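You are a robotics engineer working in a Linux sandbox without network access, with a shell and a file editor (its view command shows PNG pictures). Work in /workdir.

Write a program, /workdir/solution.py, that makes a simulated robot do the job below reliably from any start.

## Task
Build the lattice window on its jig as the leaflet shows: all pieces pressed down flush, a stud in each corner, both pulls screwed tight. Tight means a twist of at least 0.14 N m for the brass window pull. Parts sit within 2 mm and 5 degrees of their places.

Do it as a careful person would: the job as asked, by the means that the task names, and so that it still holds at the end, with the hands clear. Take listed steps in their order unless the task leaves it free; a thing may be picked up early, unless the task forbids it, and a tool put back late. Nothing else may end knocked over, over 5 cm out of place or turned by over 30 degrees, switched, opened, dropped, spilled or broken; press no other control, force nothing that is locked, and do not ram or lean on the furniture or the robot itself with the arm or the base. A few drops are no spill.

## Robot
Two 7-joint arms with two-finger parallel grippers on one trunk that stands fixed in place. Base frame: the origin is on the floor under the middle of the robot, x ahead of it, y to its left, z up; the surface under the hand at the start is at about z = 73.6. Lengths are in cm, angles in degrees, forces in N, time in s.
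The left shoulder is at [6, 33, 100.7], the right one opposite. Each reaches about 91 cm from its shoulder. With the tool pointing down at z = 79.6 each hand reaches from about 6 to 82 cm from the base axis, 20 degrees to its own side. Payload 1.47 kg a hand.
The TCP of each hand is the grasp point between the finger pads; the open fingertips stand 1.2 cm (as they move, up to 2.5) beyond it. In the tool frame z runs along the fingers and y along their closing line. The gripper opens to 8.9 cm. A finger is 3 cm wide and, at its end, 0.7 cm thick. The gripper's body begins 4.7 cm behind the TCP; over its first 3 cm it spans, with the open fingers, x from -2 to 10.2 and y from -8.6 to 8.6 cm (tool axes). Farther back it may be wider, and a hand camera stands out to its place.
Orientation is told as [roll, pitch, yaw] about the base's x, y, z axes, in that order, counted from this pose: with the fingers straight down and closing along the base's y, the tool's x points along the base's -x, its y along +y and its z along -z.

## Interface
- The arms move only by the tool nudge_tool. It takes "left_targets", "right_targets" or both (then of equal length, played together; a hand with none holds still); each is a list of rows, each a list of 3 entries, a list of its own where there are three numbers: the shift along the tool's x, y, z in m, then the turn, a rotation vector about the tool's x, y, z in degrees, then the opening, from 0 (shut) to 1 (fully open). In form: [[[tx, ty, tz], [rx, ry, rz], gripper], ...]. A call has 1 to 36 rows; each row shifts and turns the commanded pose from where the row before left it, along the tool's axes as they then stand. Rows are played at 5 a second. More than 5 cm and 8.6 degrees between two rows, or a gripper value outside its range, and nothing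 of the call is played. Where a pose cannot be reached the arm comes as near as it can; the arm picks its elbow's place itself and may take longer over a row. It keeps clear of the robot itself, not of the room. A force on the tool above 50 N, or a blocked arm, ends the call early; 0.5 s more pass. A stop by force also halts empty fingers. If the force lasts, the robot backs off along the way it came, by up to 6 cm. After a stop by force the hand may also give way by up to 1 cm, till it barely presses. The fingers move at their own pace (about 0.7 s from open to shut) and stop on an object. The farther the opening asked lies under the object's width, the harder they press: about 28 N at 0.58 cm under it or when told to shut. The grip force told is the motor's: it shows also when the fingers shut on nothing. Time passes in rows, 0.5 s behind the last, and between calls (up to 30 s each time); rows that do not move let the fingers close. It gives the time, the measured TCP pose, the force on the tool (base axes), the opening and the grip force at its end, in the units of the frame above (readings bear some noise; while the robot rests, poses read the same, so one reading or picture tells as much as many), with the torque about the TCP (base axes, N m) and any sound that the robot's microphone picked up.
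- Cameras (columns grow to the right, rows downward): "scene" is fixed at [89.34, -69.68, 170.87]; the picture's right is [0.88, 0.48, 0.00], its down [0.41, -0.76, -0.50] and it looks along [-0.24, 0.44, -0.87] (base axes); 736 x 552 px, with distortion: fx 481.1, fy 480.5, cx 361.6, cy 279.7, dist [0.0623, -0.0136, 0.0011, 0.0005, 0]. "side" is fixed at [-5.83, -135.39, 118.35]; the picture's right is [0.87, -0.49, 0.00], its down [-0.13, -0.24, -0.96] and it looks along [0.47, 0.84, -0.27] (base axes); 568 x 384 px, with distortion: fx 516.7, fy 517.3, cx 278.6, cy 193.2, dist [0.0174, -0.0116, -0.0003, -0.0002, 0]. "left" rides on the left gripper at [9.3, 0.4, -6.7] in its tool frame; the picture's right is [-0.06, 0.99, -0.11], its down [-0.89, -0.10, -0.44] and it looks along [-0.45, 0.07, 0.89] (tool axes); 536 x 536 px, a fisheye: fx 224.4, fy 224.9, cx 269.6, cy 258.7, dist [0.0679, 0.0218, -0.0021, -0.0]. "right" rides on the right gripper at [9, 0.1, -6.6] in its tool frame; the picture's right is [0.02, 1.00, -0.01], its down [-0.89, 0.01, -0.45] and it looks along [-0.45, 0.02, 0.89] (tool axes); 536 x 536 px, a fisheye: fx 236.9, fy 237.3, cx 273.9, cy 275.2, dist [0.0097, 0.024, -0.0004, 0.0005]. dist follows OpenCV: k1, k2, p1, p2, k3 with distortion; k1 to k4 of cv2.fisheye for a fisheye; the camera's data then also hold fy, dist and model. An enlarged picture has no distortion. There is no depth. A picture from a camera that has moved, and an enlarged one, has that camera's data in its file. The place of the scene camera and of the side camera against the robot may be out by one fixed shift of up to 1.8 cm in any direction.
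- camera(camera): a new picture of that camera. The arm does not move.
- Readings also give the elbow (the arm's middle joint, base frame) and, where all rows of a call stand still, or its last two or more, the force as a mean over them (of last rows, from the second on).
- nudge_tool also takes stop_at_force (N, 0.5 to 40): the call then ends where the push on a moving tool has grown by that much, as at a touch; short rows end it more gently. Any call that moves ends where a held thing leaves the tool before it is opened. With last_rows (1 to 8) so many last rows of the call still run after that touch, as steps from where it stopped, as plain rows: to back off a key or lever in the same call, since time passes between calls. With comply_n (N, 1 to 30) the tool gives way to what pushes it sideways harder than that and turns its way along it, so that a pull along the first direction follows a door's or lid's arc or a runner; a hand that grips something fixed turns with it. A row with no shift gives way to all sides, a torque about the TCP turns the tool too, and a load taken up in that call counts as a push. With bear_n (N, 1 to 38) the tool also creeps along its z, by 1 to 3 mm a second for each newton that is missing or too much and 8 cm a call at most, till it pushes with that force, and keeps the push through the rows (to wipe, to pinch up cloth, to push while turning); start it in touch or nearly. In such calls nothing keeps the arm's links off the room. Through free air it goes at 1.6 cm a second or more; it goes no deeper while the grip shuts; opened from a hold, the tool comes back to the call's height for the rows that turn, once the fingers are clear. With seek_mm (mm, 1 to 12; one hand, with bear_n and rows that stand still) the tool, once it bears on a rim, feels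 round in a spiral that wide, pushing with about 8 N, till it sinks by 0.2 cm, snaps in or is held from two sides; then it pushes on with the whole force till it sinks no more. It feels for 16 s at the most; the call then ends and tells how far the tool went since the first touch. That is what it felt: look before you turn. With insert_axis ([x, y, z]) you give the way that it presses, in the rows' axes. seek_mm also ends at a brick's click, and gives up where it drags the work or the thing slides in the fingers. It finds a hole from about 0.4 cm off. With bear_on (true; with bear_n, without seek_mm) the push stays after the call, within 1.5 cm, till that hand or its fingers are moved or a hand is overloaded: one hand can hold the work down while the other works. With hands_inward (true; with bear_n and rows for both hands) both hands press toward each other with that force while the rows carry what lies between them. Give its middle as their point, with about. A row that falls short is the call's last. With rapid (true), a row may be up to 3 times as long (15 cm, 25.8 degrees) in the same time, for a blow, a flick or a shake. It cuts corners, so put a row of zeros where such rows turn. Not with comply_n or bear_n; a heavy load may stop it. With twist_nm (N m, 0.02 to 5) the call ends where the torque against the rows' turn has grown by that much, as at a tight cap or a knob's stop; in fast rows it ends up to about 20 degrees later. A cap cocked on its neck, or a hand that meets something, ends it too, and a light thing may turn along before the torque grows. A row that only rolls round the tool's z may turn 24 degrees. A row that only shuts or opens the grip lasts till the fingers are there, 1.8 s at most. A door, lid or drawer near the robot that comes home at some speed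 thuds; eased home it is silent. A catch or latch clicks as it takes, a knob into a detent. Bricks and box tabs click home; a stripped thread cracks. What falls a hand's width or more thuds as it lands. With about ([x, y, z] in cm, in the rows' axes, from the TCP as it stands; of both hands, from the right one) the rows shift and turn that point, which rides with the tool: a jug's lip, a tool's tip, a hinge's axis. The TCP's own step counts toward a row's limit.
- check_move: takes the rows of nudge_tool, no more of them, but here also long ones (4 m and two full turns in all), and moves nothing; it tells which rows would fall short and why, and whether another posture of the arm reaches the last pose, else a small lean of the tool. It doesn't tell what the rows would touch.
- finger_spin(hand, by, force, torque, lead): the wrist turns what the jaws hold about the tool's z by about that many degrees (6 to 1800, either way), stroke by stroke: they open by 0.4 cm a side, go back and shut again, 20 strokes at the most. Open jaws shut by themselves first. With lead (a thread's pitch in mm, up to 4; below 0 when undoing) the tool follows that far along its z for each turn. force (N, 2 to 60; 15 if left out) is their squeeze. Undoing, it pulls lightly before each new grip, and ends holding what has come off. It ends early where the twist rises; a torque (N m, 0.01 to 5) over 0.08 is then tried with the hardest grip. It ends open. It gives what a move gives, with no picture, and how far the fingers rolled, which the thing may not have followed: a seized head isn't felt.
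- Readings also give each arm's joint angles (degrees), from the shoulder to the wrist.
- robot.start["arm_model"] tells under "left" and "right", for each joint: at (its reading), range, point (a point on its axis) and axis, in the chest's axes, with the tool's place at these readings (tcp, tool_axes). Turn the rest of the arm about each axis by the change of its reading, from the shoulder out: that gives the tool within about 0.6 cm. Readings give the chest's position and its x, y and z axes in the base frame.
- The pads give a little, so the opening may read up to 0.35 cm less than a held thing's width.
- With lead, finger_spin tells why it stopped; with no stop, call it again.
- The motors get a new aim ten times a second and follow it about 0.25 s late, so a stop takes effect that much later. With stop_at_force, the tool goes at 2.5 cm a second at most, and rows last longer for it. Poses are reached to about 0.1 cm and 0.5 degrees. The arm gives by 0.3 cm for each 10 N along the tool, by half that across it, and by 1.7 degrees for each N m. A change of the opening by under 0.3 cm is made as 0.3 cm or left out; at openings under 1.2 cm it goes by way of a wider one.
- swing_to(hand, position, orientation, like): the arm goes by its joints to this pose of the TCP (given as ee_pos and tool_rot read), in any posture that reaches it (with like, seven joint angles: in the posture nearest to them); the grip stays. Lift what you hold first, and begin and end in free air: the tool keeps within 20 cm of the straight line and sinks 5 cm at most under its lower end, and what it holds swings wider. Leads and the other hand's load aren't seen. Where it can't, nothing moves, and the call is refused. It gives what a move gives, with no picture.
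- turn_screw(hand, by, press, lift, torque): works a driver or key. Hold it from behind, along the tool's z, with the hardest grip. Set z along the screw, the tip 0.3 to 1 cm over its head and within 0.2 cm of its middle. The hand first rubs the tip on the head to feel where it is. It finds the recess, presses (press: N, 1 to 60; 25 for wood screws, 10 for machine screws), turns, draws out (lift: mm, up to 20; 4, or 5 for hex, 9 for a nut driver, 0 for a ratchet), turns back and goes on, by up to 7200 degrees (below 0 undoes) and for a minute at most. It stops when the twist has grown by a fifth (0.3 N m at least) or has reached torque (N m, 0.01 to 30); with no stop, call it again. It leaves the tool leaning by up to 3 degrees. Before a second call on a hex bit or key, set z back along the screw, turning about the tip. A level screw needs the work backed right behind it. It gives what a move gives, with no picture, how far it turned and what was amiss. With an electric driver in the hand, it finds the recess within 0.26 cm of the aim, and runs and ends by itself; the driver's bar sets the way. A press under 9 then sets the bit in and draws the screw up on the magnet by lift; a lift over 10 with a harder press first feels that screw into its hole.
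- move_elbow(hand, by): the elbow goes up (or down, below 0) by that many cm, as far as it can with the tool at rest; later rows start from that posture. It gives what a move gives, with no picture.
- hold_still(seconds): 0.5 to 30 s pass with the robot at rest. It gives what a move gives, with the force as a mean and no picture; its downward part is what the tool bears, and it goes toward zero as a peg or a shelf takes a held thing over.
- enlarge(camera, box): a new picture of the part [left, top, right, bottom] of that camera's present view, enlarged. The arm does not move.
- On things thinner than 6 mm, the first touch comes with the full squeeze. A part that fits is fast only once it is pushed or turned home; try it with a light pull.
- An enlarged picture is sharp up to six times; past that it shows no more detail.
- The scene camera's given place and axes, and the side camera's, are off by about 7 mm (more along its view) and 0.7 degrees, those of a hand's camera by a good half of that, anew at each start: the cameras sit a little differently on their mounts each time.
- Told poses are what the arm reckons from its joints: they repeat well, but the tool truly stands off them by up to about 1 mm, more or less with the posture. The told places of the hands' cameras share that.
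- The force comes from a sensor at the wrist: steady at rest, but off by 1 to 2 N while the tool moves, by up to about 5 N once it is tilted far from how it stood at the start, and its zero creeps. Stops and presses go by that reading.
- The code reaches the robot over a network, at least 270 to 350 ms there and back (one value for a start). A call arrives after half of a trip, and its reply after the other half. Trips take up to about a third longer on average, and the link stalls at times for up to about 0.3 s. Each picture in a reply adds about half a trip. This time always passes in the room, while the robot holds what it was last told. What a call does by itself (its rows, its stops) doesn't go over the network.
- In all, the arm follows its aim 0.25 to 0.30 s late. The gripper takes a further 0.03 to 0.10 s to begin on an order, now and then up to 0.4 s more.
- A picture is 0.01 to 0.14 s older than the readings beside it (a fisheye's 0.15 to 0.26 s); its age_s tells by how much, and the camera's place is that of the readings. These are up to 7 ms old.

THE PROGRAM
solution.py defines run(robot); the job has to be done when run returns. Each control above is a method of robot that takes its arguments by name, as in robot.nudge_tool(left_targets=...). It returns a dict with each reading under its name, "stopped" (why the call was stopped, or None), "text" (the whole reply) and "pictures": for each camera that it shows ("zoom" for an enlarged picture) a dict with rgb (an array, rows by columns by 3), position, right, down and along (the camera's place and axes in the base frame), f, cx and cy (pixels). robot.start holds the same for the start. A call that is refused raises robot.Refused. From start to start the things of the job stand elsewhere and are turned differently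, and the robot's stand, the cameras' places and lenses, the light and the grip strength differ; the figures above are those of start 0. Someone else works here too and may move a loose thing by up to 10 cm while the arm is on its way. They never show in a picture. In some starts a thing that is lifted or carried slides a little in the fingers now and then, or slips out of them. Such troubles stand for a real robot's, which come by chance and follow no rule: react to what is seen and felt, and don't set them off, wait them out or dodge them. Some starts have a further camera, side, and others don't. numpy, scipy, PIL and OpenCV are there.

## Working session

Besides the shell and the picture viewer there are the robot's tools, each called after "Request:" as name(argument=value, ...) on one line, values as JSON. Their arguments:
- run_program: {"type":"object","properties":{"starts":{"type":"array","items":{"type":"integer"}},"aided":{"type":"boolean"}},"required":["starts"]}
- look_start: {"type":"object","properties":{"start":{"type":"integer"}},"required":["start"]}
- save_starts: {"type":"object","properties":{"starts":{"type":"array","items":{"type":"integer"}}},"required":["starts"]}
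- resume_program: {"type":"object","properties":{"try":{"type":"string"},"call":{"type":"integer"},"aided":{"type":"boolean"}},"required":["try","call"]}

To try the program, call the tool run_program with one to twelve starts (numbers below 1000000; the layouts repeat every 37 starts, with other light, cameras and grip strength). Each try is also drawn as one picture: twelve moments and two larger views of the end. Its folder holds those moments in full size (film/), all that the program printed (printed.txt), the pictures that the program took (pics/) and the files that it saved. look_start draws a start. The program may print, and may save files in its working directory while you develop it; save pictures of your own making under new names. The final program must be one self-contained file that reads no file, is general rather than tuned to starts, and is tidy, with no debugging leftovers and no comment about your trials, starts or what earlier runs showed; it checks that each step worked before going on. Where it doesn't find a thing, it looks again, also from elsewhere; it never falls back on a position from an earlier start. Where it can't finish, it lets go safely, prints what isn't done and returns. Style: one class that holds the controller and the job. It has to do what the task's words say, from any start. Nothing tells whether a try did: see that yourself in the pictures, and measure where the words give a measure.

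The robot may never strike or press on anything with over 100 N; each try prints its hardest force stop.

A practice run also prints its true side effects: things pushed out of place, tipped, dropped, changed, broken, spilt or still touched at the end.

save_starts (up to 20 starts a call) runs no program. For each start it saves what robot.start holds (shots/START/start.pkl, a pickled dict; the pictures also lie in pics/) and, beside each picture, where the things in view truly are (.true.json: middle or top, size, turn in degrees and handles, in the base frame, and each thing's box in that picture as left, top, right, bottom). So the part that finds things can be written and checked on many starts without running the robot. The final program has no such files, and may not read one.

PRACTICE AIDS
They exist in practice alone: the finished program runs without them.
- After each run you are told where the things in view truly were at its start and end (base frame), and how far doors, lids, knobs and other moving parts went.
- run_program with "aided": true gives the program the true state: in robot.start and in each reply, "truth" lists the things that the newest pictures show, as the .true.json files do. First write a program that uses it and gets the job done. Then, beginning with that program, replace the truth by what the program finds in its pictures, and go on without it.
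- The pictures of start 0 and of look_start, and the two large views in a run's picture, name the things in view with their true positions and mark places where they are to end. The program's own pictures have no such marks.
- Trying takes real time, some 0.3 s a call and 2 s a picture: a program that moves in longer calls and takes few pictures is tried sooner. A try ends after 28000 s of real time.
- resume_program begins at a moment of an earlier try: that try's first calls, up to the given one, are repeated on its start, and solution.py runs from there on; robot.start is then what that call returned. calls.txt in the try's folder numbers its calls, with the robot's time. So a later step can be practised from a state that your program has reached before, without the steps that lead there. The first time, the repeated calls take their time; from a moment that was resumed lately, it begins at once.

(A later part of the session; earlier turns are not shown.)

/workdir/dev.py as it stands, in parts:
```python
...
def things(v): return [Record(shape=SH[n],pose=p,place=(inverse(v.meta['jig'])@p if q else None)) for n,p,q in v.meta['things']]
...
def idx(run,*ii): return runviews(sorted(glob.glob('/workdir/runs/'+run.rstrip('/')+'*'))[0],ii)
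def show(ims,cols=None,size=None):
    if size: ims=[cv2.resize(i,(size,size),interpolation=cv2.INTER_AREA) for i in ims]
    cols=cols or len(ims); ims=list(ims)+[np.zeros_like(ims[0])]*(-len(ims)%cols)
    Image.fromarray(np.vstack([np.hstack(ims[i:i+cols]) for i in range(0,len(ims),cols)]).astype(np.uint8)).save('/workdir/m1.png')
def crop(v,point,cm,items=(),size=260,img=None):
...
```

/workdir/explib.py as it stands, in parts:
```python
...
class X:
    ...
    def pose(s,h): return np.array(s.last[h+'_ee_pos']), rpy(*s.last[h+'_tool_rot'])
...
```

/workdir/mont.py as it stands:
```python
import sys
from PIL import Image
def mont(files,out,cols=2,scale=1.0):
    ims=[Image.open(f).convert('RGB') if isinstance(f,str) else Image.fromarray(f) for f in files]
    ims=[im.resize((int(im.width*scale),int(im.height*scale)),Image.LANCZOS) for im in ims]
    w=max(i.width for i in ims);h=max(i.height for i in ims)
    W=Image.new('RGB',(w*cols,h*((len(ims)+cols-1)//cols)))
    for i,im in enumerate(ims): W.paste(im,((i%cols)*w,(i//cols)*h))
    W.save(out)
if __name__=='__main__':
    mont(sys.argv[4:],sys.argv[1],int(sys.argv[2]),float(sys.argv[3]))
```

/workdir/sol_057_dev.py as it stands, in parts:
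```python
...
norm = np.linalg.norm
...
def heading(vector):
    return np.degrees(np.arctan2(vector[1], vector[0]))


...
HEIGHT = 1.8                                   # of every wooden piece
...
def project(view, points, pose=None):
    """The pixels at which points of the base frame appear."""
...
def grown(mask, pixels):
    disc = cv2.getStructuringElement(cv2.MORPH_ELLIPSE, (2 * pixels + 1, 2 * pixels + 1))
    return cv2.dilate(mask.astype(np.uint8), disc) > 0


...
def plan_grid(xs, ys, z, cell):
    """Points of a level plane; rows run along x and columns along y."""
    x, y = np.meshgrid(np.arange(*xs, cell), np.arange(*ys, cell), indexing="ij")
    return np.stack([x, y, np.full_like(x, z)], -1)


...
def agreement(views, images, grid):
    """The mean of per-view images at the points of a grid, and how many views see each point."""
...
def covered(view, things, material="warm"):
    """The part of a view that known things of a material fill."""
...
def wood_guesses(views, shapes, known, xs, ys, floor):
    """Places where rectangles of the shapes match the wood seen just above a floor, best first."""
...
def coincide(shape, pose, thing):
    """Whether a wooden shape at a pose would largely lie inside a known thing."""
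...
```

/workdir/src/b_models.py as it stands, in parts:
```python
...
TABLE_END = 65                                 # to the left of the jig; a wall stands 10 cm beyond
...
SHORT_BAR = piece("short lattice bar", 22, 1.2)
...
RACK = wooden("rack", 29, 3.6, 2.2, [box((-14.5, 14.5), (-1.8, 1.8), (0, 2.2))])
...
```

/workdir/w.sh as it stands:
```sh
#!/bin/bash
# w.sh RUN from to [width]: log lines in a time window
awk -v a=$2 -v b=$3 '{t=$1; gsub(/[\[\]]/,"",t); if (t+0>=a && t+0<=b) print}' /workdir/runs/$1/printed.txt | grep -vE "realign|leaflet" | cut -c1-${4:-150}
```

```bash
cd /workdir && cat src/f_control.py
```

```text
# ---------------------------------------------------------------- the robot and its job

class WindowBuilder:
    """Drives the two arms and builds the window."""

    def __init__(self, robot):
        self.robot = robot
        self.reading = robot.start
        self.aim = {hand: self.tool(hand) for hand in HANDS}
        self.opening = {hand: FULL_OPENING for hand in HANDS}
        self.lens = {hand: make_view(robot.camera(camera=hand)["pictures"][hand]) for hand in HANDS}
        self.mount = {hand: inverse(self.tool(hand)) @ self.lens[hand].told for hand in HANDS}
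        self.mount_error = {hand: np.eye(4) for hand in HANDS}
        self.table = 73.6
        self.jig = None
        self.jig_for = {}
        self.leaflet = None
        self.things = []
        self.forgotten = []
        self.active = None
        self.setbacks = 0
        self.chance = np.random.default_rng(0)

    # ------------------------------------------------------------ moving

    def tool(self, hand):
        """The measured pose of a hand's tool."""
        pose = shift(*self.reading[hand + "_ee_pos"])
        angles = self.reading[hand + "_tool_rot"]
        pose[:3, :3] = Rotation.from_euler("xyz", angles, degrees=True).as_matrix()
        return pose @ DOWN

    def force(self, hand):
        return np.array(self.reading[hand + "_contact_force"])

    def shoulder(self, hand):
        joint = self.robot.start["arm_model"][hand]["point"][0]
        return np.add(self.robot.start["chest position"], joint)

    def bearing(self, hand, pose):
        """The direction from the shoulder to the wrist."""
        return heading(apply(pose, [0, 0, -24.7]) - self.shoulder(hand))

    def rows(self, hand, poses):
        steps = [inverse(a) @ b for a, b in zip([self.aim[hand]] + poses, poses)]
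        opening = float(np.clip(self.opening[hand] / FULL_OPENING, 0, 1))
        return [[(step[:3, 3] / 100).tolist(), turn_of(step).tolist(), opening] for step in steps]

    def play(self, hand, poses, **options):
        """Moves through poses, one a row. Gives why the robot stopped early, or None."""
        for first in range(0, len(poses), 36):
            start, part = self.aim[hand], poses[first:first + 36]
            targets = {hand + "_targets": self.rows(hand, part)}
            self.reading = self.robot.nudge_tool(**targets, **options)
            self.aim[hand], stopped = part[-1], self.reading["stopped"]
            log("  SOUND", self.reading["sound"]) if self.reading.get("sound") else None
            if "bear_n" in options:
                self.aim[hand] = self.tool(hand)
            elif stopped:
                self.aim[hand] = self.nearest_on_path(hand, [start] + part)
            elif norm(self.force(hand)) < 8 and not self.arrived(hand):
                self.aim[hand], stopped = self.tool(hand), "the pose is out of reach"
            if stopped:
                log("  STOP", stopped[:90], self.tool(hand)[:3, 3] - self.table * Z, (part[-1] - self.tool(hand))[:3, 3]) if "asked" not in stopped and "seek_mm" not in options else None
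                return stopped
        return None

    def nearest_on_path(self, hand, poses):
        """Where the aim lies after a stop: on the rows' line, as far as the tool got."""
        tool = self.tool(hand)
        path = [poses[0]] + [pose for a, b in zip(poses, poses[1:]) for pose in blend(a, b, 20)]
        gaps = [norm((pose - tool)[:3] * [5, 5, 5, 1]) for pose in path]
        return path[int(np.argmin(gaps))] if min(gaps) < 0.4 else tool

    def line(self, hand, goal, step=2.0, rest=0, **options):
        """A straight move, so many cm a row, then so many rows at rest."""
        change = inverse(self.aim[hand]) @ goal
        count = max(norm(change[:3, 3]) / step, norm(turn_of(change)) / min(8, 4 * step), 1)
        poses = blend(self.aim[hand], goal, int(np.ceil(count)))
        return self.play(hand, poses + [goal] * rest, **options)

    def arc(self, hand, start, goal, step):
        """Poses from start to goal that turn the wrist the way its last joint allows."""
        leans = [turn_between(-Z, pose[:3, 2]) for pose in (start, goal)]
        yaws = [heading(-(turn(-lean) @ pose)[:3, 0]) for lean, pose in zip(leans, (start, goal))]
        twists = [HANDS[hand] * self.reading[hand + "_joint angles"][6], 0]
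        for index, pose in enumerate((start, goal)):
            near = self.bearing(hand, pose) + 180 + twists[index]
            yaws[index] = near + wrap(yaws[index] - near)
        ends = [np.r_[pose[:3, 3], lean, yaw] for pose, lean, yaw in zip((start, goal), leans, yaws)]
        change = ends[1] - ends[0]
        count = max(norm(change[:3]) / step, (norm(change[3:6]) + abs(change[6])) / 8, 1)
        return [shift(*at[:3]) @ turn(at[3:6]) @ turn(at[6] * Z) @ DOWN
                for at in np.linspace(*ends, int(np.ceil(count)) + 1)[1:]]

    def headroom(self, pose, points):
        """How far points of a tool stay from the leaflet, the side wall and the table's far edge."""
        points, gaps = apply(pose, points), np.full(3, np.inf)
        if self.leaflet is not None:
            x, y, z = apply(inverse(self.leaflet), points).T
            gaps[0] = np.maximum(0.53 * z - 0.85 * x, np.maximum(np.abs(y) - 22.5, z - 29)).min()
        if self.jig is not None:
            gaps[1] = TABLE_END + 7 - apply(inverse(self.jig), points)[:, 1].max()
            gaps[2] = self.jig[0, 3] + 36 - points[:, 0].max()
        return np.minimum(gaps, 3)

    def lift_elbow(self, hand):
        """Brings an elbow that has drifted sideways back up, so that it can't swing out to the wall."""
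        for _ in range(3):
            if abs(self.reading[hand + "_joint angles"][2]) > 40:
                before = self.reading[hand + "_joint angles"] # log
                with contextlib.suppress(self.robot.Refused):
                    self.reading = self.robot.move_elbow(hand=hand, by=30)
                log("  elbow", hand, before, "->", self.reading[hand + "_joint angles"], self.reading["stopped"] or "")

    def travel(self, hand, goal, clearance=9.0, step=3.5, load=()):
        """Rises over the table, draws back as far as the leaflet demands, crosses over and sinks."""
        self.lift_elbow(hand)
        ends = self.aim[hand], goal
        over = [raised(pose, max(0, self.table + clearance - pose[2, 3])) for pose in ends]
        points = np.vstack([hand_points(FULL_OPENING), *load])
        enough = np.minimum(*[self.headroom(pose, points) for pose in over]) - 0.3
        for limit in max(pose[0, 3] for pose in ends) - np.arange(0, 25, 3):
            back = [shift(min(0, max(limit, 42) - pose[0, 3]), 0, 0) @ pose for pose in over]
            crossing = (spaced(over[0], back[0], step) + self.arc(hand, *back, step)
                        + spaced(back[1], over[1], step))
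            if all((self.headroom(pose, points) > enough).all() for pose in crossing):
                break
        log("  DETOUR", limit - max(pose[0, 3] for pose in ends), enough, np.min([self.headroom(pose, points) for pose in crossing], 0)) if limit < max(pose[0, 3] for pose in ends) else None
        path = spaced(ends[0], over[0], 2) + crossing + spaced(over[1], goal, 2)
        return self.play(hand, path + [goal] * 2) or self.realign(hand)

    def realign(self, hand):
        """In free air, moves the tool back onto its aim if stops have let the two drift apart."""
        if self.arrived(hand, 0.25):
            return None
        log("  realign", (self.tool(hand) - self.aim[hand])[:3, 3])
        near = self.arrived(hand, 3, 7)
        goal, self.aim[hand] = self.aim[hand], self.tool(hand)
        return self.play(hand, [goal] * 3) if near else "the arm is held back"

    def arrived(self, hand, distance=1.0, angle=4.0):
        error = inverse(self.aim[hand]) @ self.tool(hand)
        return norm(error[:3, 3]) < distance and norm(turn_of(error)) < angle

    def settle(self, hand, goal):
        """Comes down onto a pose by a clear step, since the arm ignores very small ones."""
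        for _ in range(3):
            stopped = self.line(hand, raised(goal, 0.35), 1.0) or self.play(hand, [goal] * 3)
            if stopped:
                return stopped
            if self.arrived(hand, 0.075, 0.45):
                break
            self.aim[hand] = blend(goal, self.tool(hand), 5)[3]
        return None

    def grip(self, hand, opening):
        """Moves the fingers and gives the opening that they reach."""
        self.opening[hand] = opening
        self.play(hand, [self.aim[hand]] * 2)
        return self.reading[hand + "_width"]

    def swing(self, hand, goal):
        """Goes by the joints, into the posture with the elbow up."""
        angles = Rotation.from_matrix((goal @ DOWN)[:3, :3]).as_euler("xyz", degrees=True)
        like = [-HANDS[hand] * self.bearing(hand, goal), 0, 0, 110, 0, 70, 0]
        try:
            self.reading = self.robot.swing_to(hand=hand, position=goal[:3, 3].tolist(),
                                               orientation=angles.tolist(), like=like)
        except self.robot.Refused:
            log("swing refused")
            return self.travel(hand, goal)
        self.aim[hand] = self.tool(hand)
        return self.reading["stopped"]

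    def park(self, hand):
        """Takes a hand out of the way, high in front of its own shoulder."""
        home = tool_pose(PARKING * [1, HANDS[hand], 1], 180)
        self.travel(hand, home, clearance=16, step=4.5)
        joints = self.reading[hand + "_joint angles"]
        if max(abs(joints[2]), abs(joints[4])) > 30:
            self.swing(hand, home)

    def use(self, hand):
        """One hand works at a time, the other one waits parked; an arm that has wound up is unwound."""
        if self.active not in (None, hand):
            self.park(self.active)
        if abs(self.reading[hand + "_joint angles"][0]) > 130 and self.opening[hand] > 0:
            log("  UNWIND", hand, self.reading[hand + "_joint angles"])
            self.park(hand)
        self.active = hand
        self.place_jig(self.jig_for.get(hand, self.jig))

    def place_jig(self, jig):
        self.jig = jig
        for thing in self.built():
            thing.pose = jig @ thing.place

    # ------------------------------------------------------------ looking

    def look(self, hand, at=None, half=160):
        """A view from a hand's camera: all of it, or enlarged around a point.

        An enlargement that comes out coarse is taken again, farther from the fisheye's rim.
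        """
        lens = self.lens[hand]
        size = lens.clear.shape[0]
        if at is None:
            view = make_view(self.robot.camera(camera=hand)["pictures"][hand])
            rows, columns = np.indices(view.clear.shape)
            view.clear = np.hypot(columns - view.lens["cx"], rows - view.lens["cy"]) < 0.485 * size
        else:
            pixel = project(lens, at, self.tool(hand) @ self.mount[hand] @ self.mount_error[hand])
            for inset in (half, half + 60):
                u, v = np.clip(pixel, inset, size - inset).astype(int).tolist()
                reply = self.robot.enlarge(camera=hand, box=[u - half, v - half, u + half, v + half])
                view = make_view(reply["pictures"]["zoom"])
                if view.lens["f"] > 0.8 * lens.lens["f"]:
                    break
                log("  coarse") if len(_V) < 9 else None
        view.tool = view.told @ inverse(self.mount[hand])
        view.pose = view.told @ self.mount_error[hand]
        fingers = silhouette(view, hand_solids(self.reading[hand + "_width"]), view.tool)
        view.clear &= ~grown(fingers, int(2 + 0.012 * view.lens["f"]))
        keep(self, view)
        return view

    def look_down(self, hand, x, y, height=29.0, half=160, at=None):
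        """A view from straight above a point, or from as near to that as the arm reaches."""
        def cramped(pose):
            return self.stretch(hand, pose) < 19 or apply(pose, -7 * Z)[0] < 27

        self.use(hand)
        self.opening[hand] = FULL_OPENING
        at = [x + 5, y, self.table] if at is None else at
        goals = [tool_pose([x, y, self.table + height], 180, pitch) @ shift(-9, 0, 6.6)
                 for pitch in (25, 12, 0)]
        goal = next((goal for goal in goals if not cramped(goal)), goals[-1])
        goal[1, 3] -= 3 - self.headroom(goal, hand_points(FULL_OPENING))[1]
        for _ in range(50):
            if self.stretch(hand, goal) > 61 or self.headroom(goal, hand_points(FULL_OPENING)).min() < 2.5:
                goal[:2, 3] += 0.02 * (self.shoulder(hand) - goal[:3, 3])[:2]
        while cramped(goal):
            goal[0, 3] += 1
        self.travel(hand, goal, step=4.5)
        return self.look(hand, None if half is None else at, half)

    def stretch(self, hand, pose):
        """The distance from the shoulder to the wrist joint; the arm spans 64.7 at most."""
        x, y, z = apply(inverse(pose), self.shoulder(hand))
        return np.hypot(np.hypot(x, y) - 7.6, z + 24.7)

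    def locate_jig(self):
        """Finds the jig, and calibrates each hand's camera on it."""
        for hand, x, y in (("right", 62, -5), ("left", 62, 20), ("right", 62, -30), ("left", 50, 0)):
            view = self.look_down(hand, x, y, 31, None)
            jig, share = find_jig(view, self.table + BOARD)
            log("jig", jig[:3, 3], heading(jig[:3, 0]), share)
            if share > 0.6:
                self.jig = shift(*jig[:3, 3]) @ turn(heading(jig[:3, 0]) * Z)
                self.table = self.jig[2, 3] - BOARD
                if all(self.calibrate_hand(side) for side in HANDS):
                    return True
        return False

    def calibrate_hand(self, hand):
        """Views the guides from three sides and feels for the height of the board."""
        x, y, z = self.jig[:3, 3]
        x = min(x, 67)
        views = [self.look_down(hand, x, y, 26, None)]
        for twist in (-80, 80):
            spot = [x - 4, y + 4 * HANDS[hand], z + 13]
            yaw = self.bearing(hand, tool_pose(spot, 0)) + 180 + twist
            self.travel(hand, tool_pose(spot, yaw))
            views.append(self.look(hand))
        self.jig, _, share = calibrate(views, self.jig, 1.0)
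        height = self.touch_board(hand, views) if share > 0.6 else None
        if height is None:
            return False
        self.jig[2, 3], self.table = height, height - BOARD
        self.jig, self.mount_error[hand], share = calibrate(views, self.jig, 0.01)
        log("calibrated", hand, self.jig[:3, 3], heading(self.jig[:3, 0]), self.mount_error[hand][:3, 3], turn_of(self.mount_error[hand]), share)
        self.jig_for[hand] = self.jig
        return share > 0.6

    def touch_board(self, hand, views):
        """The height of an empty spot on the jig; a touch that comes early is repeated elsewhere."""
        grid = apply(self.jig, plan_grid((-12, 12), (-10, 10), 0, 0.25))
        taken, seen = agreement(views, [view.masks["warm"] for view in views], grid + 1.5 * Z)
        empty, heights = (taken < 0.2) & (seen > 0), []
        distance = norm(grid[..., :2] - self.shoulder(hand)[:2], axis=2)
        self.opening[hand] = 1.2
        for _ in range(3):
            room = np.minimum(ndimage.distance_transform_edt(np.pad(empty, 1))[1:-1, 1:-1] * 0.25, 6)
            worth = room - 0.05 * distance - 10 * (distance > 70)
            spot = grid[np.unravel_index(worth.argmax(), worth.shape)]
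            self.travel(hand, tool_pose(spot + 6 * Z, 180))
            if self.line(hand, tool_pose(spot + 0.5 * Z, 180), 0.2, stop_at_force=3):
                heights.append(self.tool(hand)[2, 3] - tip_depth(1.2))
            log("touch", self.jig[2, 3], heights)
            self.line(hand, raised(self.aim[hand], 7))
            if heights and heights[-1] < spot[2] + 0.2:
                break
            empty &= norm(grid - spot, axis=2) > 2
        return min(heights, default=None)

    def survey_views(self, stray):
        """Overlapping views from above of the whole table, from spots that stray by so much."""
        x, y = self.jig[:2, 3] + self.chance.uniform(-stray, stray, 2)
        spots = {"left": [(4, 5), (-17, 8), (-17, 32), (4, 24), (2, 44)],
                 "right": [(4, -12), (-17, -12), (-17, -36), (4, -30), (0, -50)]}
        return [self.look_down(hand, x + dx, y + dy)
                for hand in sorted(HANDS, key=lambda hand: hand != self.active)
                for dx, dy in spots[hand]]

    def survey(self):
        """Finds every loose thing anew, with a second look from other spots if one is missing."""
        for stray in (min(2 * self.setbacks, 5), 6):
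            self.search(self.survey_views(stray))
            if not any(self.missing(shape) for shape in (RACK, *PIECES, STUD, PULL)):
                return

    def search(self, views):
        """Finds the loose things in views of the whole table, also those that left the window."""
        x, y = self.jig[:2, 3]
        area = (min(x - 30, 34), x + 38), (y - 78, y + TABLE_END)
        leaflet = find_leaflet(views, self.jig)
        if leaflet is not None:
            self.leaflet = leaflet
            for view in views:
                view.clear &= ~silhouette(view, LEAFLET, leaflet)
        before = [thing for thing in self.things if thing.place is None]
        self.things = [thing for thing in self.built() if still_there(views, thing, self.others(thing))]
        for height, level, enough in ((0, True, 0.58), (0.4, False, 0.65), (1.7, False, 0.65),
                                      (3, False, 0.65), (0, True, max(0.55 - 0.05 * self.setbacks, 0.35))):
            wanted = [shape for shape in (RACK, *PIECES) for _ in range(self.missing(shape))]
            self.things += find_wooden(views, wanted, self.things, *area, self.table + height, level, enough)
        for thing in self.loose(*PIECES) if self.setbacks else ():
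            if not any(other.shape is thing.shape and unmoved(thing, other) for other in before):
                self.inspect_piece(thing)
        for shape in (PULL, STUD):
            guesses = turned_guesses(views, shape, self.things, *area, self.table)
            self.confirm(shape, guesses, [thing for thing in before if thing.shape is shape])
        log("survey missing", [(s.name, self.missing(s)) for s in [RACK] + [s for s, _ in STEPS] if self.missing(s)], "views", views[0].index)

    def nearer_hand(self, point):
        return min(HANDS, key=lambda hand: norm(point - self.shoulder(hand)) - 5 * (hand == self.active))

    def inspect_piece(self, thing):
        """Finds which way up a piece lies that has moved, from above and from both sides."""
        shape, middle, along = thing.shape, apply(thing.pose, HEIGHT / 2 * Z), thing.pose[:3, 0]
        hand, others = self.nearer_hand(middle), self.others(thing)
        views = [self.look_down(hand, *(middle + side * np.cross(Z, along))[:2], 20, 150, middle)
                 for side in (-15, 0, 15)]
        flat = shift(*middle[:2], self.table) @ turn(heading(along) * Z)
        level = [fit_wooden(views, shape, rolled(shape, flat, quarters), others) for quarters in range(4)]
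        askew = [fit_wooden(views, shape, shift(*middle) @ turn(angle * along) @ shift(*-middle) @ thing.pose,
                            others, level=False) for angle in range(0, 360, 45)]
        thing.pose, _ = max(level + [(pose, score - 0.12) for pose, score in askew], key=lambda fit: fit[1])
        log("inspect piece", shape.name, middle, np.array([f[1] for f in level + askew]), "->", quarters_of(thing.pose), thing.pose[2, :3], "view", views[0].index)

    def confirm(self, shape, guesses, before):
        """Keeps the studs or pulls that are seen where they were, and looks closely for the rest.

        If one stays missing, the likeliest of the doubtful sightings outside the lattice is tried.
        """
        for thing in before:
            if any(score > 0.3 and norm((head - head_of(thing)) * [1, 1, 0.2]) < 0.6
                   for score, head in guesses):
                self.things.append(thing)
        earlier = before + [thing for thing in self.forgotten if thing.shape is shape][-2:]
        guesses = sorted(guesses + [(0.4, head_of(thing)) for thing in earlier], key=lambda guess: -guess[0])
        likeliest, best = None, 0.67 - 0.03 * self.setbacks
        for _, head in guesses[:self.missing(shape) + 2 * len(earlier) + 2 + 2 * self.setbacks]:
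            thing = Record(shape=shape, pose=axis_pose(shape, head, Z), place=None)
            score = self.inspect(thing) if self.missing(shape) and self.plausible(thing, 2.5) else 0
            expected = any(norm(head_of(thing) - head_of(other)) < 0.4 for other in before)
            if score > (FAINT if expected else PLAIN):
                self.things.append(thing)
            elif score > best and (self.free(SHORT_FRAME) or not self.on_jig(thing)):
                likeliest, best = thing, score
        if likeliest and self.missing(shape) and self.plausible(likeliest, 0.8):
            log("DOUBTFUL", shape.name, head_of(likeliest), best)
            self.things.append(likeliest)

    def plausible(self, thing, leeway):
        """Whether a stud or pull rests on something, and is not one that is already known."""
        points = corners_of(thing.shape, thing.pose)
        resting = min(points[:, 2].min() - self.table, gap_to(self.obstacles(thing), points)) < leeway
        return resting and all(norm((head_of(other) - head_of(thing))[:2]) > 0.7 * thing.shape.width
                               for other in self.others(thing) if other.shape is thing.shape)

    def inspect(self, thing):
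        """Finds just how a stud or pull lies, from three close views; scores how plainly it is there."""
        shape, head = thing.shape, head_of(thing)
        hand, spots = self.nearer_hand(head), ((-8, -8), (4, 0), (-8, 8))
        if self.chance.uniform() < min(0.25 * self.setbacks, 0.5):
            spots = (3, -10), (-10, 0), (3, 10)
        views = [self.look_down(hand, *head[:2] + spot, 18.5, 60, head) for spot in spots]
        thing.pose, score = fit_turned(views, shape, head, self.others(thing), self.table)
        log("inspect", shape.name, head_of(thing) - self.table * Z, thing.pose[:3, 2], score, "views", views[0].index, "ALT" * (spots[0][0] > 0))
        floor = RACK.height - shape.pin if self.in_rack(thing) else BOARD * self.on_jig(thing)
        sunk = self.table + floor - corners_of(shape, thing.pose)[:, 2].min()
        if abs(sunk) < 0.25:
            thing.pose = raised(thing.pose, sunk)
        return score if self.plausible(thing, 0.8) else 0.0
```

```bash
cd /workdir && ./w.sh 057_start116 1100 1400 170 | head -90; cat src/i_job.py
```

```text
[1114]   SOUGHT [-0.05  0.01  0.71] [-0.1  -0.03 -0.04]  [-1.7  1.4  0.3]
[1114]   lowered left -0.04 [-0.1  -0.03] [-1.6, 1.3, 0.8] None
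[1132] plan short lattice bar 8.24 [0. 0. 0.] 0
[1132] take short lattice bar right [-6.9   0.    1.41] 10 1.65
[1146]   closed  1.18 [-0.02  0.02 -0.02]
[1150]   STOP stopped in row 5 (right hand): the held thing left the tool; the commanded pose is now the [ 61.56 -22.81   9.27] [1.9  7.96 0.3 ]
[1150] SETBACK 1
[1160]   elbow right [14.9, -67.6, -53.7, 161.0, -49.2, 54.9, -0.6] -> [-25.9, -44.1, -13.8, 164.4, 8.0, 39.2, -42.9] 
[1188] survey missing [('short lattice bar', 1)] views 141
[1232] survey missing [('short lattice bar', 1)] views 151
[1232] SETBACK 2
[1256]   elbow right [4.9, 10.2, -45.9, 118.5, 36.5, 40.2, -64.6] -> [4.8, 10.3, -45.9, 118.6, 36.7, 40.1, -64.8] 
[1257]   elbow right [4.8, 10.3, -45.9, 118.6, 36.7, 40.1, -64.8] -> [4.8, 10.3, -45.9, 118.6, 36.7, 40.1, -64.8] 
[1258]   elbow right [4.8, 10.3, -45.9, 118.6, 36.7, 40.1, -64.8] -> [4.8, 10.3, -45.9, 118.6, 36.7, 40.1, -64.8] 
[1279] survey missing [('short lattice bar', 1)] views 161
[1305]   elbow left [59.8, -17.9, -47.4, 142.3, -37.2, 30.0, 40.2] -> [47.0, -15.0, -35.0, 143.0, -29.3, 27.6, 34.5] 
[1322]   elbow right [2.4, -51.6, -52.8, 156.8, -31.5, 44.0, -24.2] -> [-39.8, -33.5, -9.8, 157.7, 20.9, 40.7, -63.3] 
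[1327] survey missing [('short lattice bar', 1)] views 171
[1327] SETBACK 3
[1371] survey missing [('short lattice bar', 1)] views 181

    # ------------------------------------------------------------ screwing a pull in

    def strokes(self, thing):
        """The hand that screws a pull in, its pose at the start of a stroke and the stroke's angle."""
        options = []
        for hand, pitch, span in itertools.product(HANDS, (0, 10, 18, 26), (180, 90, 45)):
            hold = tool_pose((PULL.head + 0.15) * Z, 0, pitch) @ shift(0, 0, -1.8)
            for first in range(0, 360, 10):
                poses = [shift(*thing.pose[:3, 3]) @ turn(angle * Z) @ hold
                         for angle in np.linspace(first, first - span, 7)]
                cost = max(self.strain(hand, pose) for pose in poses) + 0.05 * pitch + 60 / span
                options.append((cost + 0.2 * (hand != self.active), hand, poses[0], span))
        return min(options, key=operator.itemgetter(0))[1:]

    def twist(self, hand, point):
        """The torque (N m) on a hand about the upright through a point."""
        lever = (self.tool(hand)[:3, 3] - point) / 100
        return self.reading[hand + "_wrist_torque"][2] + np.cross(lever, self.force(hand))[2]

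    def stroke(self, hand, start, axis, angle, span):
        """Turns a gripped pull on from an angle, slowly once it binds; gives the angle reached."""
        twist, idle = 0.0, self.twist(hand, axis)
        if all(abs(self.grip(hand, 0.0) - PULL.width) > 0.5 for _ in range(2)):
            return None
        while twist < TIGHT + 0.05 and angle < span:
            if twist < 0.06:
                angles = np.linspace(angle, span, int(span - angle) // 3 + 2)[1:]
                if not self.play(hand, [spun(start, axis, -at) for at in angles], twist_nm=0.08):
                    return span
                angle = norm(turn_of(inverse(start) @ self.tool(hand)))
            angle += 2
            self.play(hand, [spun(start, axis, -angle)] * 3)
            twist = self.twist(hand, axis) - idle
        return angle

    def screw(self, thing):
        """Turns a pull in, stroke by stroke; tells whether it is tight.

        The sensor's zero drifts as the wrist turns, so the twist that counts
        is the one that vanishes when the fingers open.
        """
        hand, start, span = self.strokes(thing)
        axis = thing.pose[:3, 3].copy()
        log("screw", hand, angle_between(start[:3, 2], -Z), span)
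        self.use(hand)
        self.opening[hand] = 3.7
        if self.travel(hand, raised(start, 2.5)) or self.line(hand, start, 0.4, rest=2, stop_at_force=6):
            return False
        angle = total = twist = 0.0
        while twist < TIGHT and total < 6 * 360:
            angle = self.stroke(hand, start, axis, angle, span)
            if angle is None:
                break
            gripped = self.twist(hand, axis)
            self.grip(hand, 3.7)
            twist = gripped - self.twist(hand, axis)
            log("  stroke", total + angle, twist) if abs(twist) > 0.06 or angle < span else None
            back = 45 * (angle // 45) * (twist < TIGHT)
            self.play(hand, [spun(start, axis, min(at, back) - angle) for at in np.arange(0, back + 8, 7.5)])
            self.realign(hand)
            angle, total = angle - back, total + back
        self.release(hand, 3.7)
        print(f"A pull was turned up to a twist of {twist:.2f} N m.")
        return twist >= TIGHT

    # ------------------------------------------------------------ the whole job

    def let_go(self):
        """Lowers whatever a hand still holds until it rests on something, and opens."""
        for hand in HANDS:
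            if self.opening[hand] == 0 and self.reading[hand + "_width"] > 0.4:
                drop = self.table + 2.5 - self.aim[hand][2, 3]
                self.line(hand, raised(self.aim[hand], drop), 0.4, stop_at_force=4)
                self.release(hand, self.reading[hand + "_width"] + 1.2)

    def advance(self):
        """Makes one move in the first step that isn't done; tells whether it worked."""
        shape = next(shape for shape, _ in STEPS if self.free(shape))
        move = self.clearing_move()
        if move:
            return self.move_turned(*move)
        if not self.loose(shape):
            return False
        done = self.add_turned(shape) if shape.turned else self.add_piece(shape)
        return done and self.window_whole()

    def window_whole(self):
        """Looks whether every part that has been built in is in its place."""
        view = self.look_down(self.active, self.jig[0, 3] - 4, self.jig[1, 3], 27)
        return all(still_there([view], thing, self.others(thing)) for thing in self.built())

    def build_on(self):
        """Brings the window one part further; after a move that fails it looks at everything again."""
        count, self.setbacks = len(self.built()), 0
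        for _ in range(24):
            try:
                done = self.advance()
            except self.robot.Refused as refusal:
                print("A move was refused:", refusal)
                done = False
            if not done:
                self.let_go()
                if self.setbacks == MOST_SETBACKS:
                    break
                self.setbacks += 1
                log("SETBACK", self.setbacks)
                print(f"A move for part {count + 1} failed; looking at everything again.")
                self.survey()
            if len(self.built()) > count:
                return True
        return False

    def build(self):
        """Goes through the leaflet's steps in their order, as far as they can be done."""
        for hand in HANDS:
            self.park(hand)
        if not self.locate_jig():
            print("The jig was not found.")
            return
        self.survey()
        while any(self.free(shape) for shape, _ in STEPS) and self.build_on():
            pass

    def finish(self):
        """Lets go, takes the hands clear and reports."""
        self.let_go()
        for hand in HANDS:
            self.park(hand)
            self.grip(hand, FULL_OPENING)
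        left = [f"{len(self.free(shape))} x {shape.name}" for shape, _ in STEPS if self.free(shape)]
        print("Not built in: " + ", ".join(left) + "." if left else "The window is built.")


def run(robot):
    builder = WindowBuilder(robot)
    try:
        builder.build()
    except robot.Refused as refusal:
        print("A move was refused:", refusal)
    finally:
        builder.finish()
```

```bash
cd /workdir && cat > t22.py <<'EOF'
from dev import *
V=idx('057_start116',*range(141,151))
P=np.array([54.1,-26.0,78.5])
for v in V: print(v.index, v.pose[:3,3], project(v,P))
near=sorted(V,key=lambda v:norm((v.pose[:3,3]-P)[:2]))[:4]
show([crop(v,P,18,size=560) for v in near],2)
print(V[0].meta['table'], V[0].meta['jig'][:3,3])
EOF
python3 t22.py
```

```text
141 [ 60.44 -26.03 103.66] [283.69 412.92]
142 [ 39.39 -25.93 103.75] [267.5  103.83]
143 [ 39.35 -49.91 103.82] [ 23.83 226.08]
144 [ 60.38 -43.97 103.68] [109.62 428.87]
145 [ 56.23 -64.05 103.8 ] [-93.5  409.31]
146 [ 60.38  -9.08 103.4 ] [451.99 393.17]
147 [ 39.41  -6.01 103.33] [498.81 169.93]
148 [ 39.4   17.96 103.4 ] [732.9  177.01]
149 [ 60.45   9.97 103.47] [620.26 388.84]
150 [ 58.49  29.94 103.49] [786.82 366.7 ]
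74.86999999999999 [ 57.03 -14.22  76.17]
```

View /workdir/m1.png

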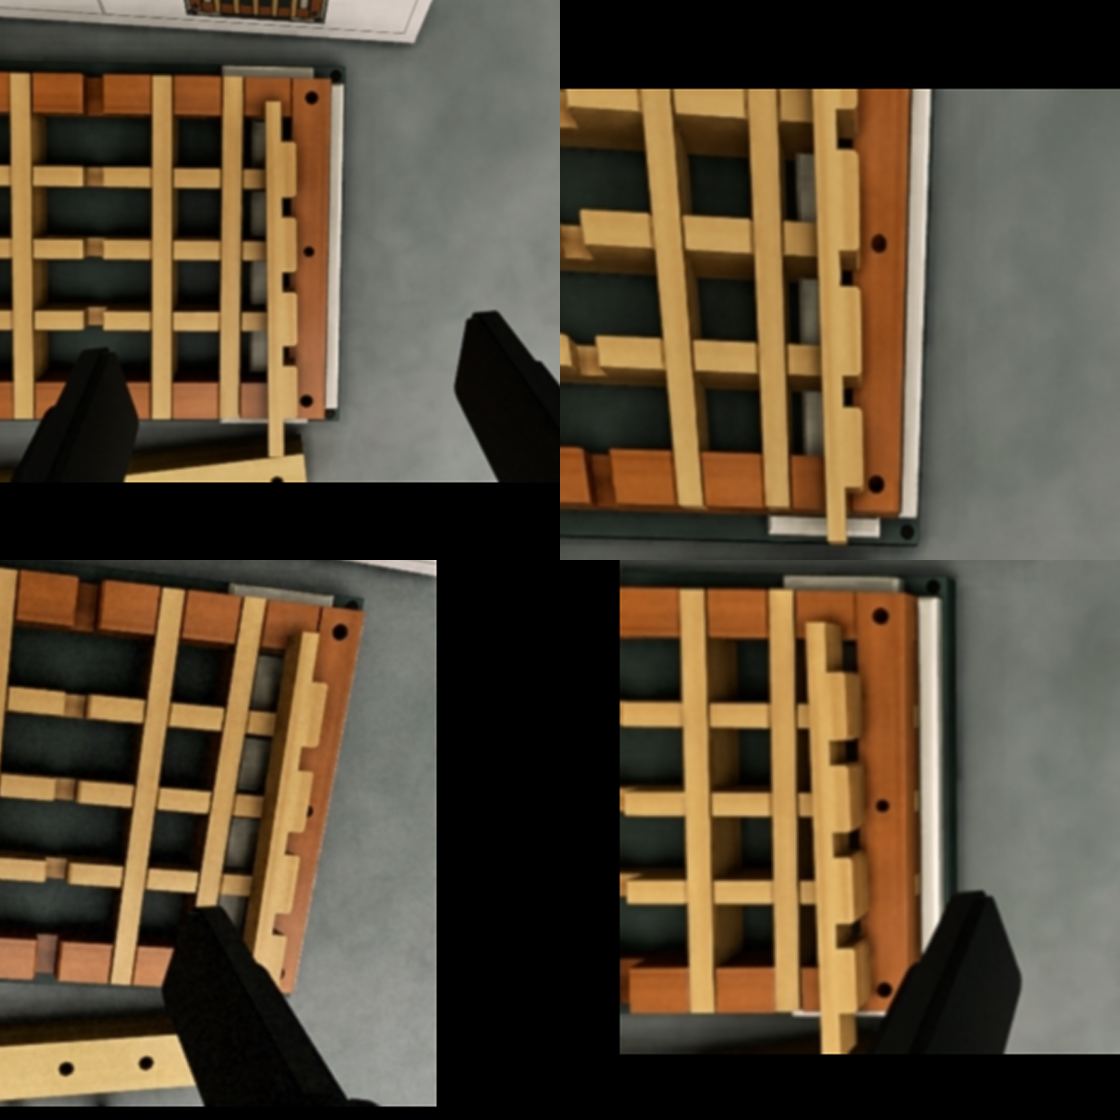

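```bash
cd /workdir && cat src/b_models.py | head -120; cat > t22.py <<'EOF'
from dev import *
import time
V=idx('057_start116',*range(141,151))
m=V[0].meta; jig=m['jig']; table=m['table']
T=things(V[-1])
print([(t.shape.name,t.place is not None) for t in T])
known=[t for t in T if t.place is not None or t.shape is RACK]
x,y=jig[:2,3]
area=(min(x-30,34),x+38),(y-78,y+TABLE_END)
for h in (0,0.4,1.7,3):
    t=time.time()
    G=wood_guesses(V,[SHORT_BAR],known,*area,table+h)
    print(h,time.time()-t)
    for s,p in G[:8]: print('  ',p[:3,3],heading(p[:3,0]),[k.shape.name for k in known if coincide(s,p,k)])
EOF
python3 t22.py
```

```text
# ---------------------------------------------------------------- the kit

HEIGHT = 1.8                                   # of every wooden piece
BOARD = 1.2                                    # the jig's board above the table
TABLE_END = 65                                 # to the left of the jig; a wall stands 10 cm beyond
FLUSH = 0.25                                   # the most that a seated part may feel proud
TIGHT = 0.22                                   # N m, well over the 0.14 that a pull needs
PLAIN = 0.7                                    # the score of a stud or pull that is surely seen
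FAINT = 0.55                                   # enough of a score where one is expected
MOST_SETBACKS = 9                              # for one part, before the robot gives up
LONG_TEETH = (-11.0, -6.6, -2.2, 2.2, 6.6, 11.0)
SHORT_TEETH = (-6.9, -2.3, 2.3, 6.9)
RACK_HOLES = [(x, 0.0, 2.2) for x in (-12.5, -7.5, -2.5, 2.5, 7.5, 12.5)]


def wooden(name, length, width, height, solids, teeth=()):
    """A wooden shape: origin under its middle, x along it, z up as it is built in."""
    return Record(name=name, length=length, width=width, height=height, solids=solids,
                  teeth=teeth, turned=False, material="warm", spacing=0.4)


def piece(name, length, width):
    """A half-lapped piece; the long ones have their teeth on top, the short ones below."""
    teeth, back, crest = (LONG_TEETH, 0, HEIGHT) if length > 25 else (SHORT_TEETH, HEIGHT, 0)
    half, sides = (teeth[1] - teeth[0]) / 2 - 0.62, (-width / 2, width / 2)
    shoulder = crest + 0.2 * np.sign(back - crest)
    solids = [box((-length / 2, length / 2), sides, (back, HEIGHT / 2))]
    solids += [np.vstack([box((x - half, x + half), sides, (HEIGHT / 2, shoulder)),
                          box((x - half + 0.2, x + half - 0.2), sides, (crest,))]) for x in teeth]
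    return wooden(name, length, width, HEIGHT, solids, teeth)


def turned(name, material, width, pin, head, depths, *sections):
    """A stud or pull: origin at the tip of its pin, z towards its head."""
    return Record(name=name, material=material, width=width, pin=pin, head=head,
                  grips=list(itertools.product((0, -0.9, 0.9), depths)),
                  height=sections[-1][-1][1], solids=[lathe(*rings) for rings in sections],
                  turned=True, spacing=0.2)


def corners_of(shape, pose):
    return apply(pose, np.vstack(shape.solids))


def guide(xs, ys, bevelled_xs, bevelled_ys):
    """The bevelled top of one of the jig's white guides."""
    return np.vstack([box(xs, ys, (0.5,)), box(bevelled_xs, bevelled_ys, (0.8,))])


LONG_FRAME = piece("long frame piece", 30, 2.4)
LONG_BAR = piece("long lattice bar", 30, 1.2)
SHORT_FRAME = piece("short frame piece", 22, 2.4)
SHORT_BAR = piece("short lattice bar", 22, 1.2)
PIECES = (LONG_FRAME, LONG_BAR, SHORT_FRAME, SHORT_BAR)
RACK = wooden("rack", 29, 3.6, 2.2, [box((-14.5, 14.5), (-1.8, 1.8), (0, 2.2))])
STUD = turned("stud", "dark", 1.6, 1.5, 2.0, (0.6, 0.33, 0.08),
              [(0.22, 0), (0.39, 0.3), (0.39, 1.5)],
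              [(0.79, 1.5), (0.79, 2.45), (0.58, 2.8), (0.2, 2.95)])
PULL = turned("pull", "warm", 2.5, 0.8, 2.35, (0.75, 0.3),
              [(0.22, 0), (0.3, 0.1), (0.3, 0.8)], [(1.1, 0.8), (1.1, 1.0)],
              [(0.5, 1.0), (0.5, 1.6)], [(1.02, 1.6), (1.26, 1.85), (1.26, 2.85), (1.02, 3.1)])

MOUTHS = [Record(solids=[lathe((radius, 0))], material="dark", spacing=0.1) for radius in (0.31, 0.4, 0.47)]
LEAFLET = [np.vstack([box((0.4,), (-21, 21), (0.6,)), box((17,), (-21, 21), (27,))])]

# The jig's frame: origin on the middle of its board, x along the short pieces.
QUARTER = [guide((0.62, 3.98), (10, 12), (0.92, 3.68), (10.3, 11.7)),
           guide((5.22, 8.58), (10, 12), (5.52, 8.28), (10.3, 11.7)),
           guide((11.02, 12.02), (8, 14), (11.32, 11.72), (8.3, 13.7))]
END_GUIDE = guide((-11, 11), (15.02, 16.02), (-10.7, 10.7), (15.32, 15.72))
GUIDES = Record(solids=[solid * [a, b, 1] for solid in QUARTER for a in (1, -1) for b in (1, -1)]
                + [END_GUIDE, END_GUIDE * [1, -1, 1]], material="white", spacing=0.4)

# The leaflet's steps in their order: a shape and its places in the jig's frame.
STEPS = [
    (LONG_FRAME, [shift(x, 0, 0) @ turn(90 * Z) for x in (9.8, -9.8)]),
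    (LONG_BAR, [shift(x, 0, 0) @ turn(90 * Z) for x in (4.6, 0, -4.6)]),
    (SHORT_FRAME, [shift(0, y, 0) for y in (-13.8, 13.8)]),
    (SHORT_BAR, [shift(0, y, 0) for y in (-8.8, -4.4, 0, 4.4, 8.8)]),
    (STUD, [shift(x, y, HEIGHT - STUD.pin) for x in (9.8, -9.8) for y in (-13.8, 13.8)]),
    (PULL, [shift(0, y, HEIGHT - PULL.pin) for y in (-13.8, 13.8)]),
]


# ---------------------------------------------------------------- the hand

HANDS = {"right": -1, "left": 1}
DOWN = np.diag([-1.0, 1, -1, 1])
FULL_OPENING = 8.9
PARKING = np.array([40, 38, 103])              # of the left hand; the right one's is mirrored


def tip_depth(opening):
    """How far the fingertips stand beyond the TCP."""
    return float(np.interp(opening, [0, 1.2, 2.4, 4, 6, 8.9], [2.41, 2.5, 2.5, 2.38, 2.1, 1.2]))


def tool_pose(position, yaw, pitch=0.0):
    """Fingers down; a positive pitch leans the wrist away from the camera's side."""
    return shift(*position) @ turn(yaw * Z) @ turn(pitch * Y) @ DOWN


def hand_solids(opening):
    """The fingers, their links and the gripper's body, in the tool's frame."""
    pad, tip = opening / 2, tip_depth(opening)
    finger = [box((-1.5, 1.5), (pad, pad + 0.7), (tip - 1.1, tip)),
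              box((-1.5, 1.5), (pad, pad + 1.25), (tip - 4.3, tip - 1.1)),
              np.vstack([box((-1.5, 1.5), (pad, pad + 1.5), (tip - 4.3,)),
                         box((-1.0, 1.0), (pad, 6.3 + 0.26 * opening), (-6.5, tip - 7.4))])]
    body = np.vstack([box((-2.2, 2.2), (-5.4, 5.4), (-4.5,)), box((-3.3, 3.3), (-6, 6), (-13,))])
    return [solid * [1, side, 1] for solid in finger for side in (1, -1)] + [body]


[('long frame piece', True), ('long lattice bar', True), ('long frame piece', True), ('long lattice bar', True), ('long lattice bar', True), ('short frame piece', True), ('short frame piece', True), ('short lattice bar', True), ('short lattice bar', True), ('short lattice bar', True), ('short lattice bar', True), ('rack', False), ('pull', False), ('pull', False), ('stud', False), ('stud', False), ('stud', False), ('stud', False)]
0 1.050025224685669
0.4 0.9486520290374756
1.7 1.105086326599121
3 0.9768311977386475
```

```bash
cd /workdir && cat src/c_vision.py
```

```text
# ---------------------------------------------------------------- pictures

def camera_pose(picture):
    pose = shift(*picture["position"])
    axes = np.column_stack([picture["right"], picture["down"], picture["along"]])
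    pose[:3, :3] = Rotation.from_matrix(axes).as_matrix()
    return pose


def make_view(picture):
    """A picture with its camera and a channel and a mask for each material."""
    rgb = cv2.GaussianBlur(picture["rgb"].astype(np.float32), (0, 0), 0.7)
    red, green, blue = cv2.split(rgb)
    high, low = rgb.max(2), rgb.min(2)
    grey = (low > 0.72 * high) & (low > 45)
    if grey.sum() < 100:
        grey = np.ones_like(grey)
    level = max(float(np.percentile(low[grey], 70)), 100.0)
    grey &= high <= max(250, np.percentile(high[grey], 5))
    grey &= low >= np.percentile(low[grey], 40)
    blue = blue * float(np.percentile(red[grey] / (blue[grey] + 1), 35))
    green = green * float(np.percentile(red[grey] / (green[grey] + 1), 35))
    tint = np.log(np.dstack([(red + 4) / (blue + 4), (red + 4) / (green + 4)]))
    warmth = (red - blue) / (red + blue + 25)
    channels = {"warm": red - blue, "white": low, "dark": -np.minimum(high, 0.8 * level)}
    bleached = np.clip((red - 244) / 8, 0, 1)
    masks = {"warm": warmth > 0.13 - 0.115 * bleached, "dark": high < 0.27 * level}
    lens = {key: value for key, value in picture.items() if key != "rgb"}
    pose = camera_pose(picture)
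    return Record(lens=lens, told=pose, pose=pose, rgb=rgb, level=level, tint=tint, channels=channels,
                  masks=masks, clear=np.ones(low.shape, bool))


def project(view, points, pose=None):
    """The pixels at which points of the base frame appear."""
    pose = view.pose if pose is None else pose
    x, y, z = np.moveaxis((np.asarray(points) - pose[:3, 3]) @ pose[:3, :3], -1, 0)
    lens = view.lens
    if lens.get("model") == "fisheye":
        radius = np.hypot(x, y) + 1e-9
        angle = np.minimum(np.arctan2(radius, z), 1.6)
        scale = angle * np.polyval([*lens["dist"][::-1], 1], angle ** 2) / radius
    else:
        scale = 1 / np.maximum(z, 0.05 * np.hypot(x, y) + 1e-6)
        if lens.get("model") == "radial":
            square = np.minimum((x * x + y * y) * scale ** 2, 2)
            scale = scale * (1 + square * (lens["dist"][0] + square * lens["dist"][1]))
    return np.stack([x * scale * lens["f"] + lens["cx"],
                     y * scale * lens.get("fy", lens["f"]) + lens["cy"]], -1)


def sample(image, pixels):
    """An image's values at a list or grid of pixels; zero outside it."""
    pixels = np.asarray(pixels, np.float32)
    if pixels.size == 0:
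        return np.zeros(pixels.shape[:-1], np.float32)
    values = cv2.remap(np.asarray(image, np.float32), pixels.reshape(len(pixels), -1, 2),
                       None, cv2.INTER_LINEAR)
    return values.reshape(pixels.shape[:-1] + image.shape[2:])


def grown(mask, pixels):
    disc = cv2.getStructuringElement(cv2.MORPH_ELLIPSE, (2 * pixels + 1, 2 * pixels + 1))
    return cv2.dilate(mask.astype(np.uint8), disc) > 0


def broad(mask, radius):
    """The parts of a mask into which discs of a radius fit, with a small margin."""
    core = cv2.distanceTransform(mask.astype(np.uint8), cv2.DIST_L2, 5) > radius
    return cv2.distanceTransform((~core).astype(np.uint8), cv2.DIST_L2, 5) < 1.05 * radius


def rim(view, solid, spacing):
    """Points along the outline of a convex solid, and the outline's direction at each."""
    rays = solid - view.pose[:3, 3]
    middle = (rays / norm(rays, axis=1, keepdims=True)).mean(0)
    local = rays @ turn(turn_between(Z, middle))[:3, :3]
    flat = local[:, :2] / np.maximum(local[:, 2:], 1e-3) * 1000
    corners = solid[cv2.convexHull(flat.astype(np.float32), returnPoints=False).ravel()]
    sides = np.roll(corners, -1, 0) - corners
    counts = np.ceil(norm(sides, axis=1) / spacing + 1e-6).astype(int)
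    side = np.repeat(np.arange(len(corners)), counts)
    steps = sides[side] / counts[side, None]
    index = np.arange(len(side)) - (np.cumsum(counts) - counts)[side]
    return corners[side] + steps * index[:, None], steps


def silhouette(view, solids, pose=np.eye(4)):
    mask = np.zeros(view.clear.shape, np.uint8)
    for solid in solids:
        pixels = project(view, rim(view, apply(pose, solid), 1.0)[0])
        cv2.fillPoly(mask, [np.round(pixels * 8).astype(np.int32)], 1, shift=3)
    return mask > 0


def within(view, solids, points):
    """Which points a view shows inside the outline of one of the convex solids."""
    rays = points - view.pose[:3, 3]
    inside = np.zeros(len(points), bool)
    for solid in solids:
        corners, sides = rim(view, solid, 100)
        walls = np.cross(corners - view.pose[:3, 3], sides)
        inside |= (rays @ walls.T > 0.003 * norm(walls, axis=1)).all(1)
    return inside


def match_outline(view, shape, pose, reach, hidden=None):
    """Pairs points on a shape's outline with the picture's edges, within reach (cm) of them."""
    solids = [apply(pose, solid) for solid in shape.solids]
    rims = [rim(view, solid, shape.spacing) for solid in solids]
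    steps = np.vstack([step for _, step in rims])
    points = np.vstack([start for start, _ in rims]) + steps / 2
    pixels = project(view, points)
    along = project(view, points + 0.05 * steps) - pixels
    normals = along[:, ::-1] * [1, -1] / (norm(along, axis=1, keepdims=True) + 1e-12)
    usable = view.clear if hidden is None else view.clear & ~hidden
    keep = sample(silhouette(view, solids), pixels + 2 * normals) < 0.5
    keep &= (sample(usable, pixels) > 0.99) & ~within(view, solids, points)
    points, pixels, normals = points[keep], pixels[keep], normals[keep]
    match = Record(view=view, points=points, pixels=pixels, normals=normals, sought=len(points))
    if not len(points):
        return match
    limit = np.clip(reach * view.lens["f"] / norm(points - view.pose[:3, 3], axis=1), 3, 60)
    offsets = np.arange(-np.ceil(limit.max()) - 2, np.ceil(limit.max()) + 2.1, 0.5)
    lines = pixels[:, None] + offsets[:, None] * normals[:, None]
    profile = sample(view.channels[shape.material], lines)
    valid = sample(usable, lines) > 0.99
    drop = (profile[:, :-4] - profile[:, 4:]) * (valid[:, :-4] & valid[:, 4:])
    before, here, after = drop[:, :-2], drop[:, 1:-1], drop[:, 2:]
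    offsets = offsets[3:-3]
    nearness = 1 - 0.6 * (offsets / limit[:, None]) ** 2
    score = here * nearness * ((here >= before) & (here >= after) & (nearness >= 0.4))
    row, best = np.arange(len(points)), score.argmax(1)
    before, here, after = before[row, best], here[row, best], after[row, best]
    offset = offsets[best] + 0.25 * (after - before) / np.maximum(2 * here - before - after, 1e-3)
    found = (score[row, best] > 0) & (here > max(7, 0.25 * np.percentile(here, 80)))
    match.points = apply(inverse(pose), points[found])
    match.pixels = (pixels + offset[:, None] * normals)[found]
    match.normals = normals[found]
    return match


def misses(match, pose, camera=None):
    """By how many pixels each matched point lies outside its edge."""
    pixels = project(match.view, apply(pose, match.points), camera)
    return ((pixels - match.pixels) * match.normals).sum(1)


def solve(residuals, values, spread, steps=3):
    """Robust least squares on pixel residuals; each value is expected within its spread of zero."""
    values, spread = np.array(values, float), np.maximum(spread, 1e-4)
    for _ in range(steps):
        miss = residuals(values)
        if len(miss) < 6:
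            break
        slopes = np.column_stack([(residuals(values + 1e-3 * step) - miss) * 1e3
                                  for step in np.eye(len(values))])
        scale = max(0.7, 1.5 * np.median(np.abs(miss)))
        weights = 0.2 / scale ** 2 / (1 + (miss / (2 * scale)) ** 2) ** 2
        normal = slopes.T @ (slopes * weights[:, None]) + np.diag(spread ** -2.0)
        values -= np.linalg.solve(normal, slopes.T @ (weights * miss) + values / spread ** 2)
    return values


def fit_outlines(sights, pose, spread, reaches):
    """Refines a pose from (view, shape, hidden mask) triples.

    Also gives the share of the visible outline that lies on edges.
    """
    change = np.zeros(7)

    def residuals(values):
        moved = nudged(pose, values)
        return np.concatenate([misses(match, moved) for match in matches]) + values[6]

    for reach in reaches:
        matches = [match_outline(view, shape, nudged(pose, change), reach, hidden)
                   for view, shape, hidden in sights]
        change = solve(residuals, change, [*spread, 0.15])
    sought = max(sum(match.sought for match in matches), 15)
    return nudged(pose, change), (np.abs(residuals(change)) < 2.5).sum() / sought
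```

```bash
cd /workdir && cat > t22.py <<'EOF'
from dev import *
import time
V=idx('057_start116',*range(141,151))
m=V[0].meta; jig=m['jig']; table=m['table']
T=things(V[-1])
known=[t for t in T if t.place is not None or t.shape is RACK]
x,y=jig[:2,3]
area=(x-22,x+18),(y-25,y+25)
ims=[]
for h in (3,):
    grid=plan_grid(*area,table+h+HEIGHT/2,0.2)
    w=agreement(V,[v.masks['warm'] for v in V],grid)
    C=[covered(v,known) for v in V]
    c=agreement(V,C,grid)[0]
    n=agreement(V,[v.masks['warm']&~grown(k,2) for v,k in zip(V,C)],grid)[0]
    plan=w[0]**3*(1-0.65*c**3)
    for p in (w[0]**3,plan,n,w[0]**3*np.minimum(n*4,1)):
        ims.append(cv2.resize(np.dstack([p*255]*3)[::-1,::-1],None,fx=2.4,fy=2.4))
show(ims,2)
EOF
python3 t22.py
```

```text
(no output)
```

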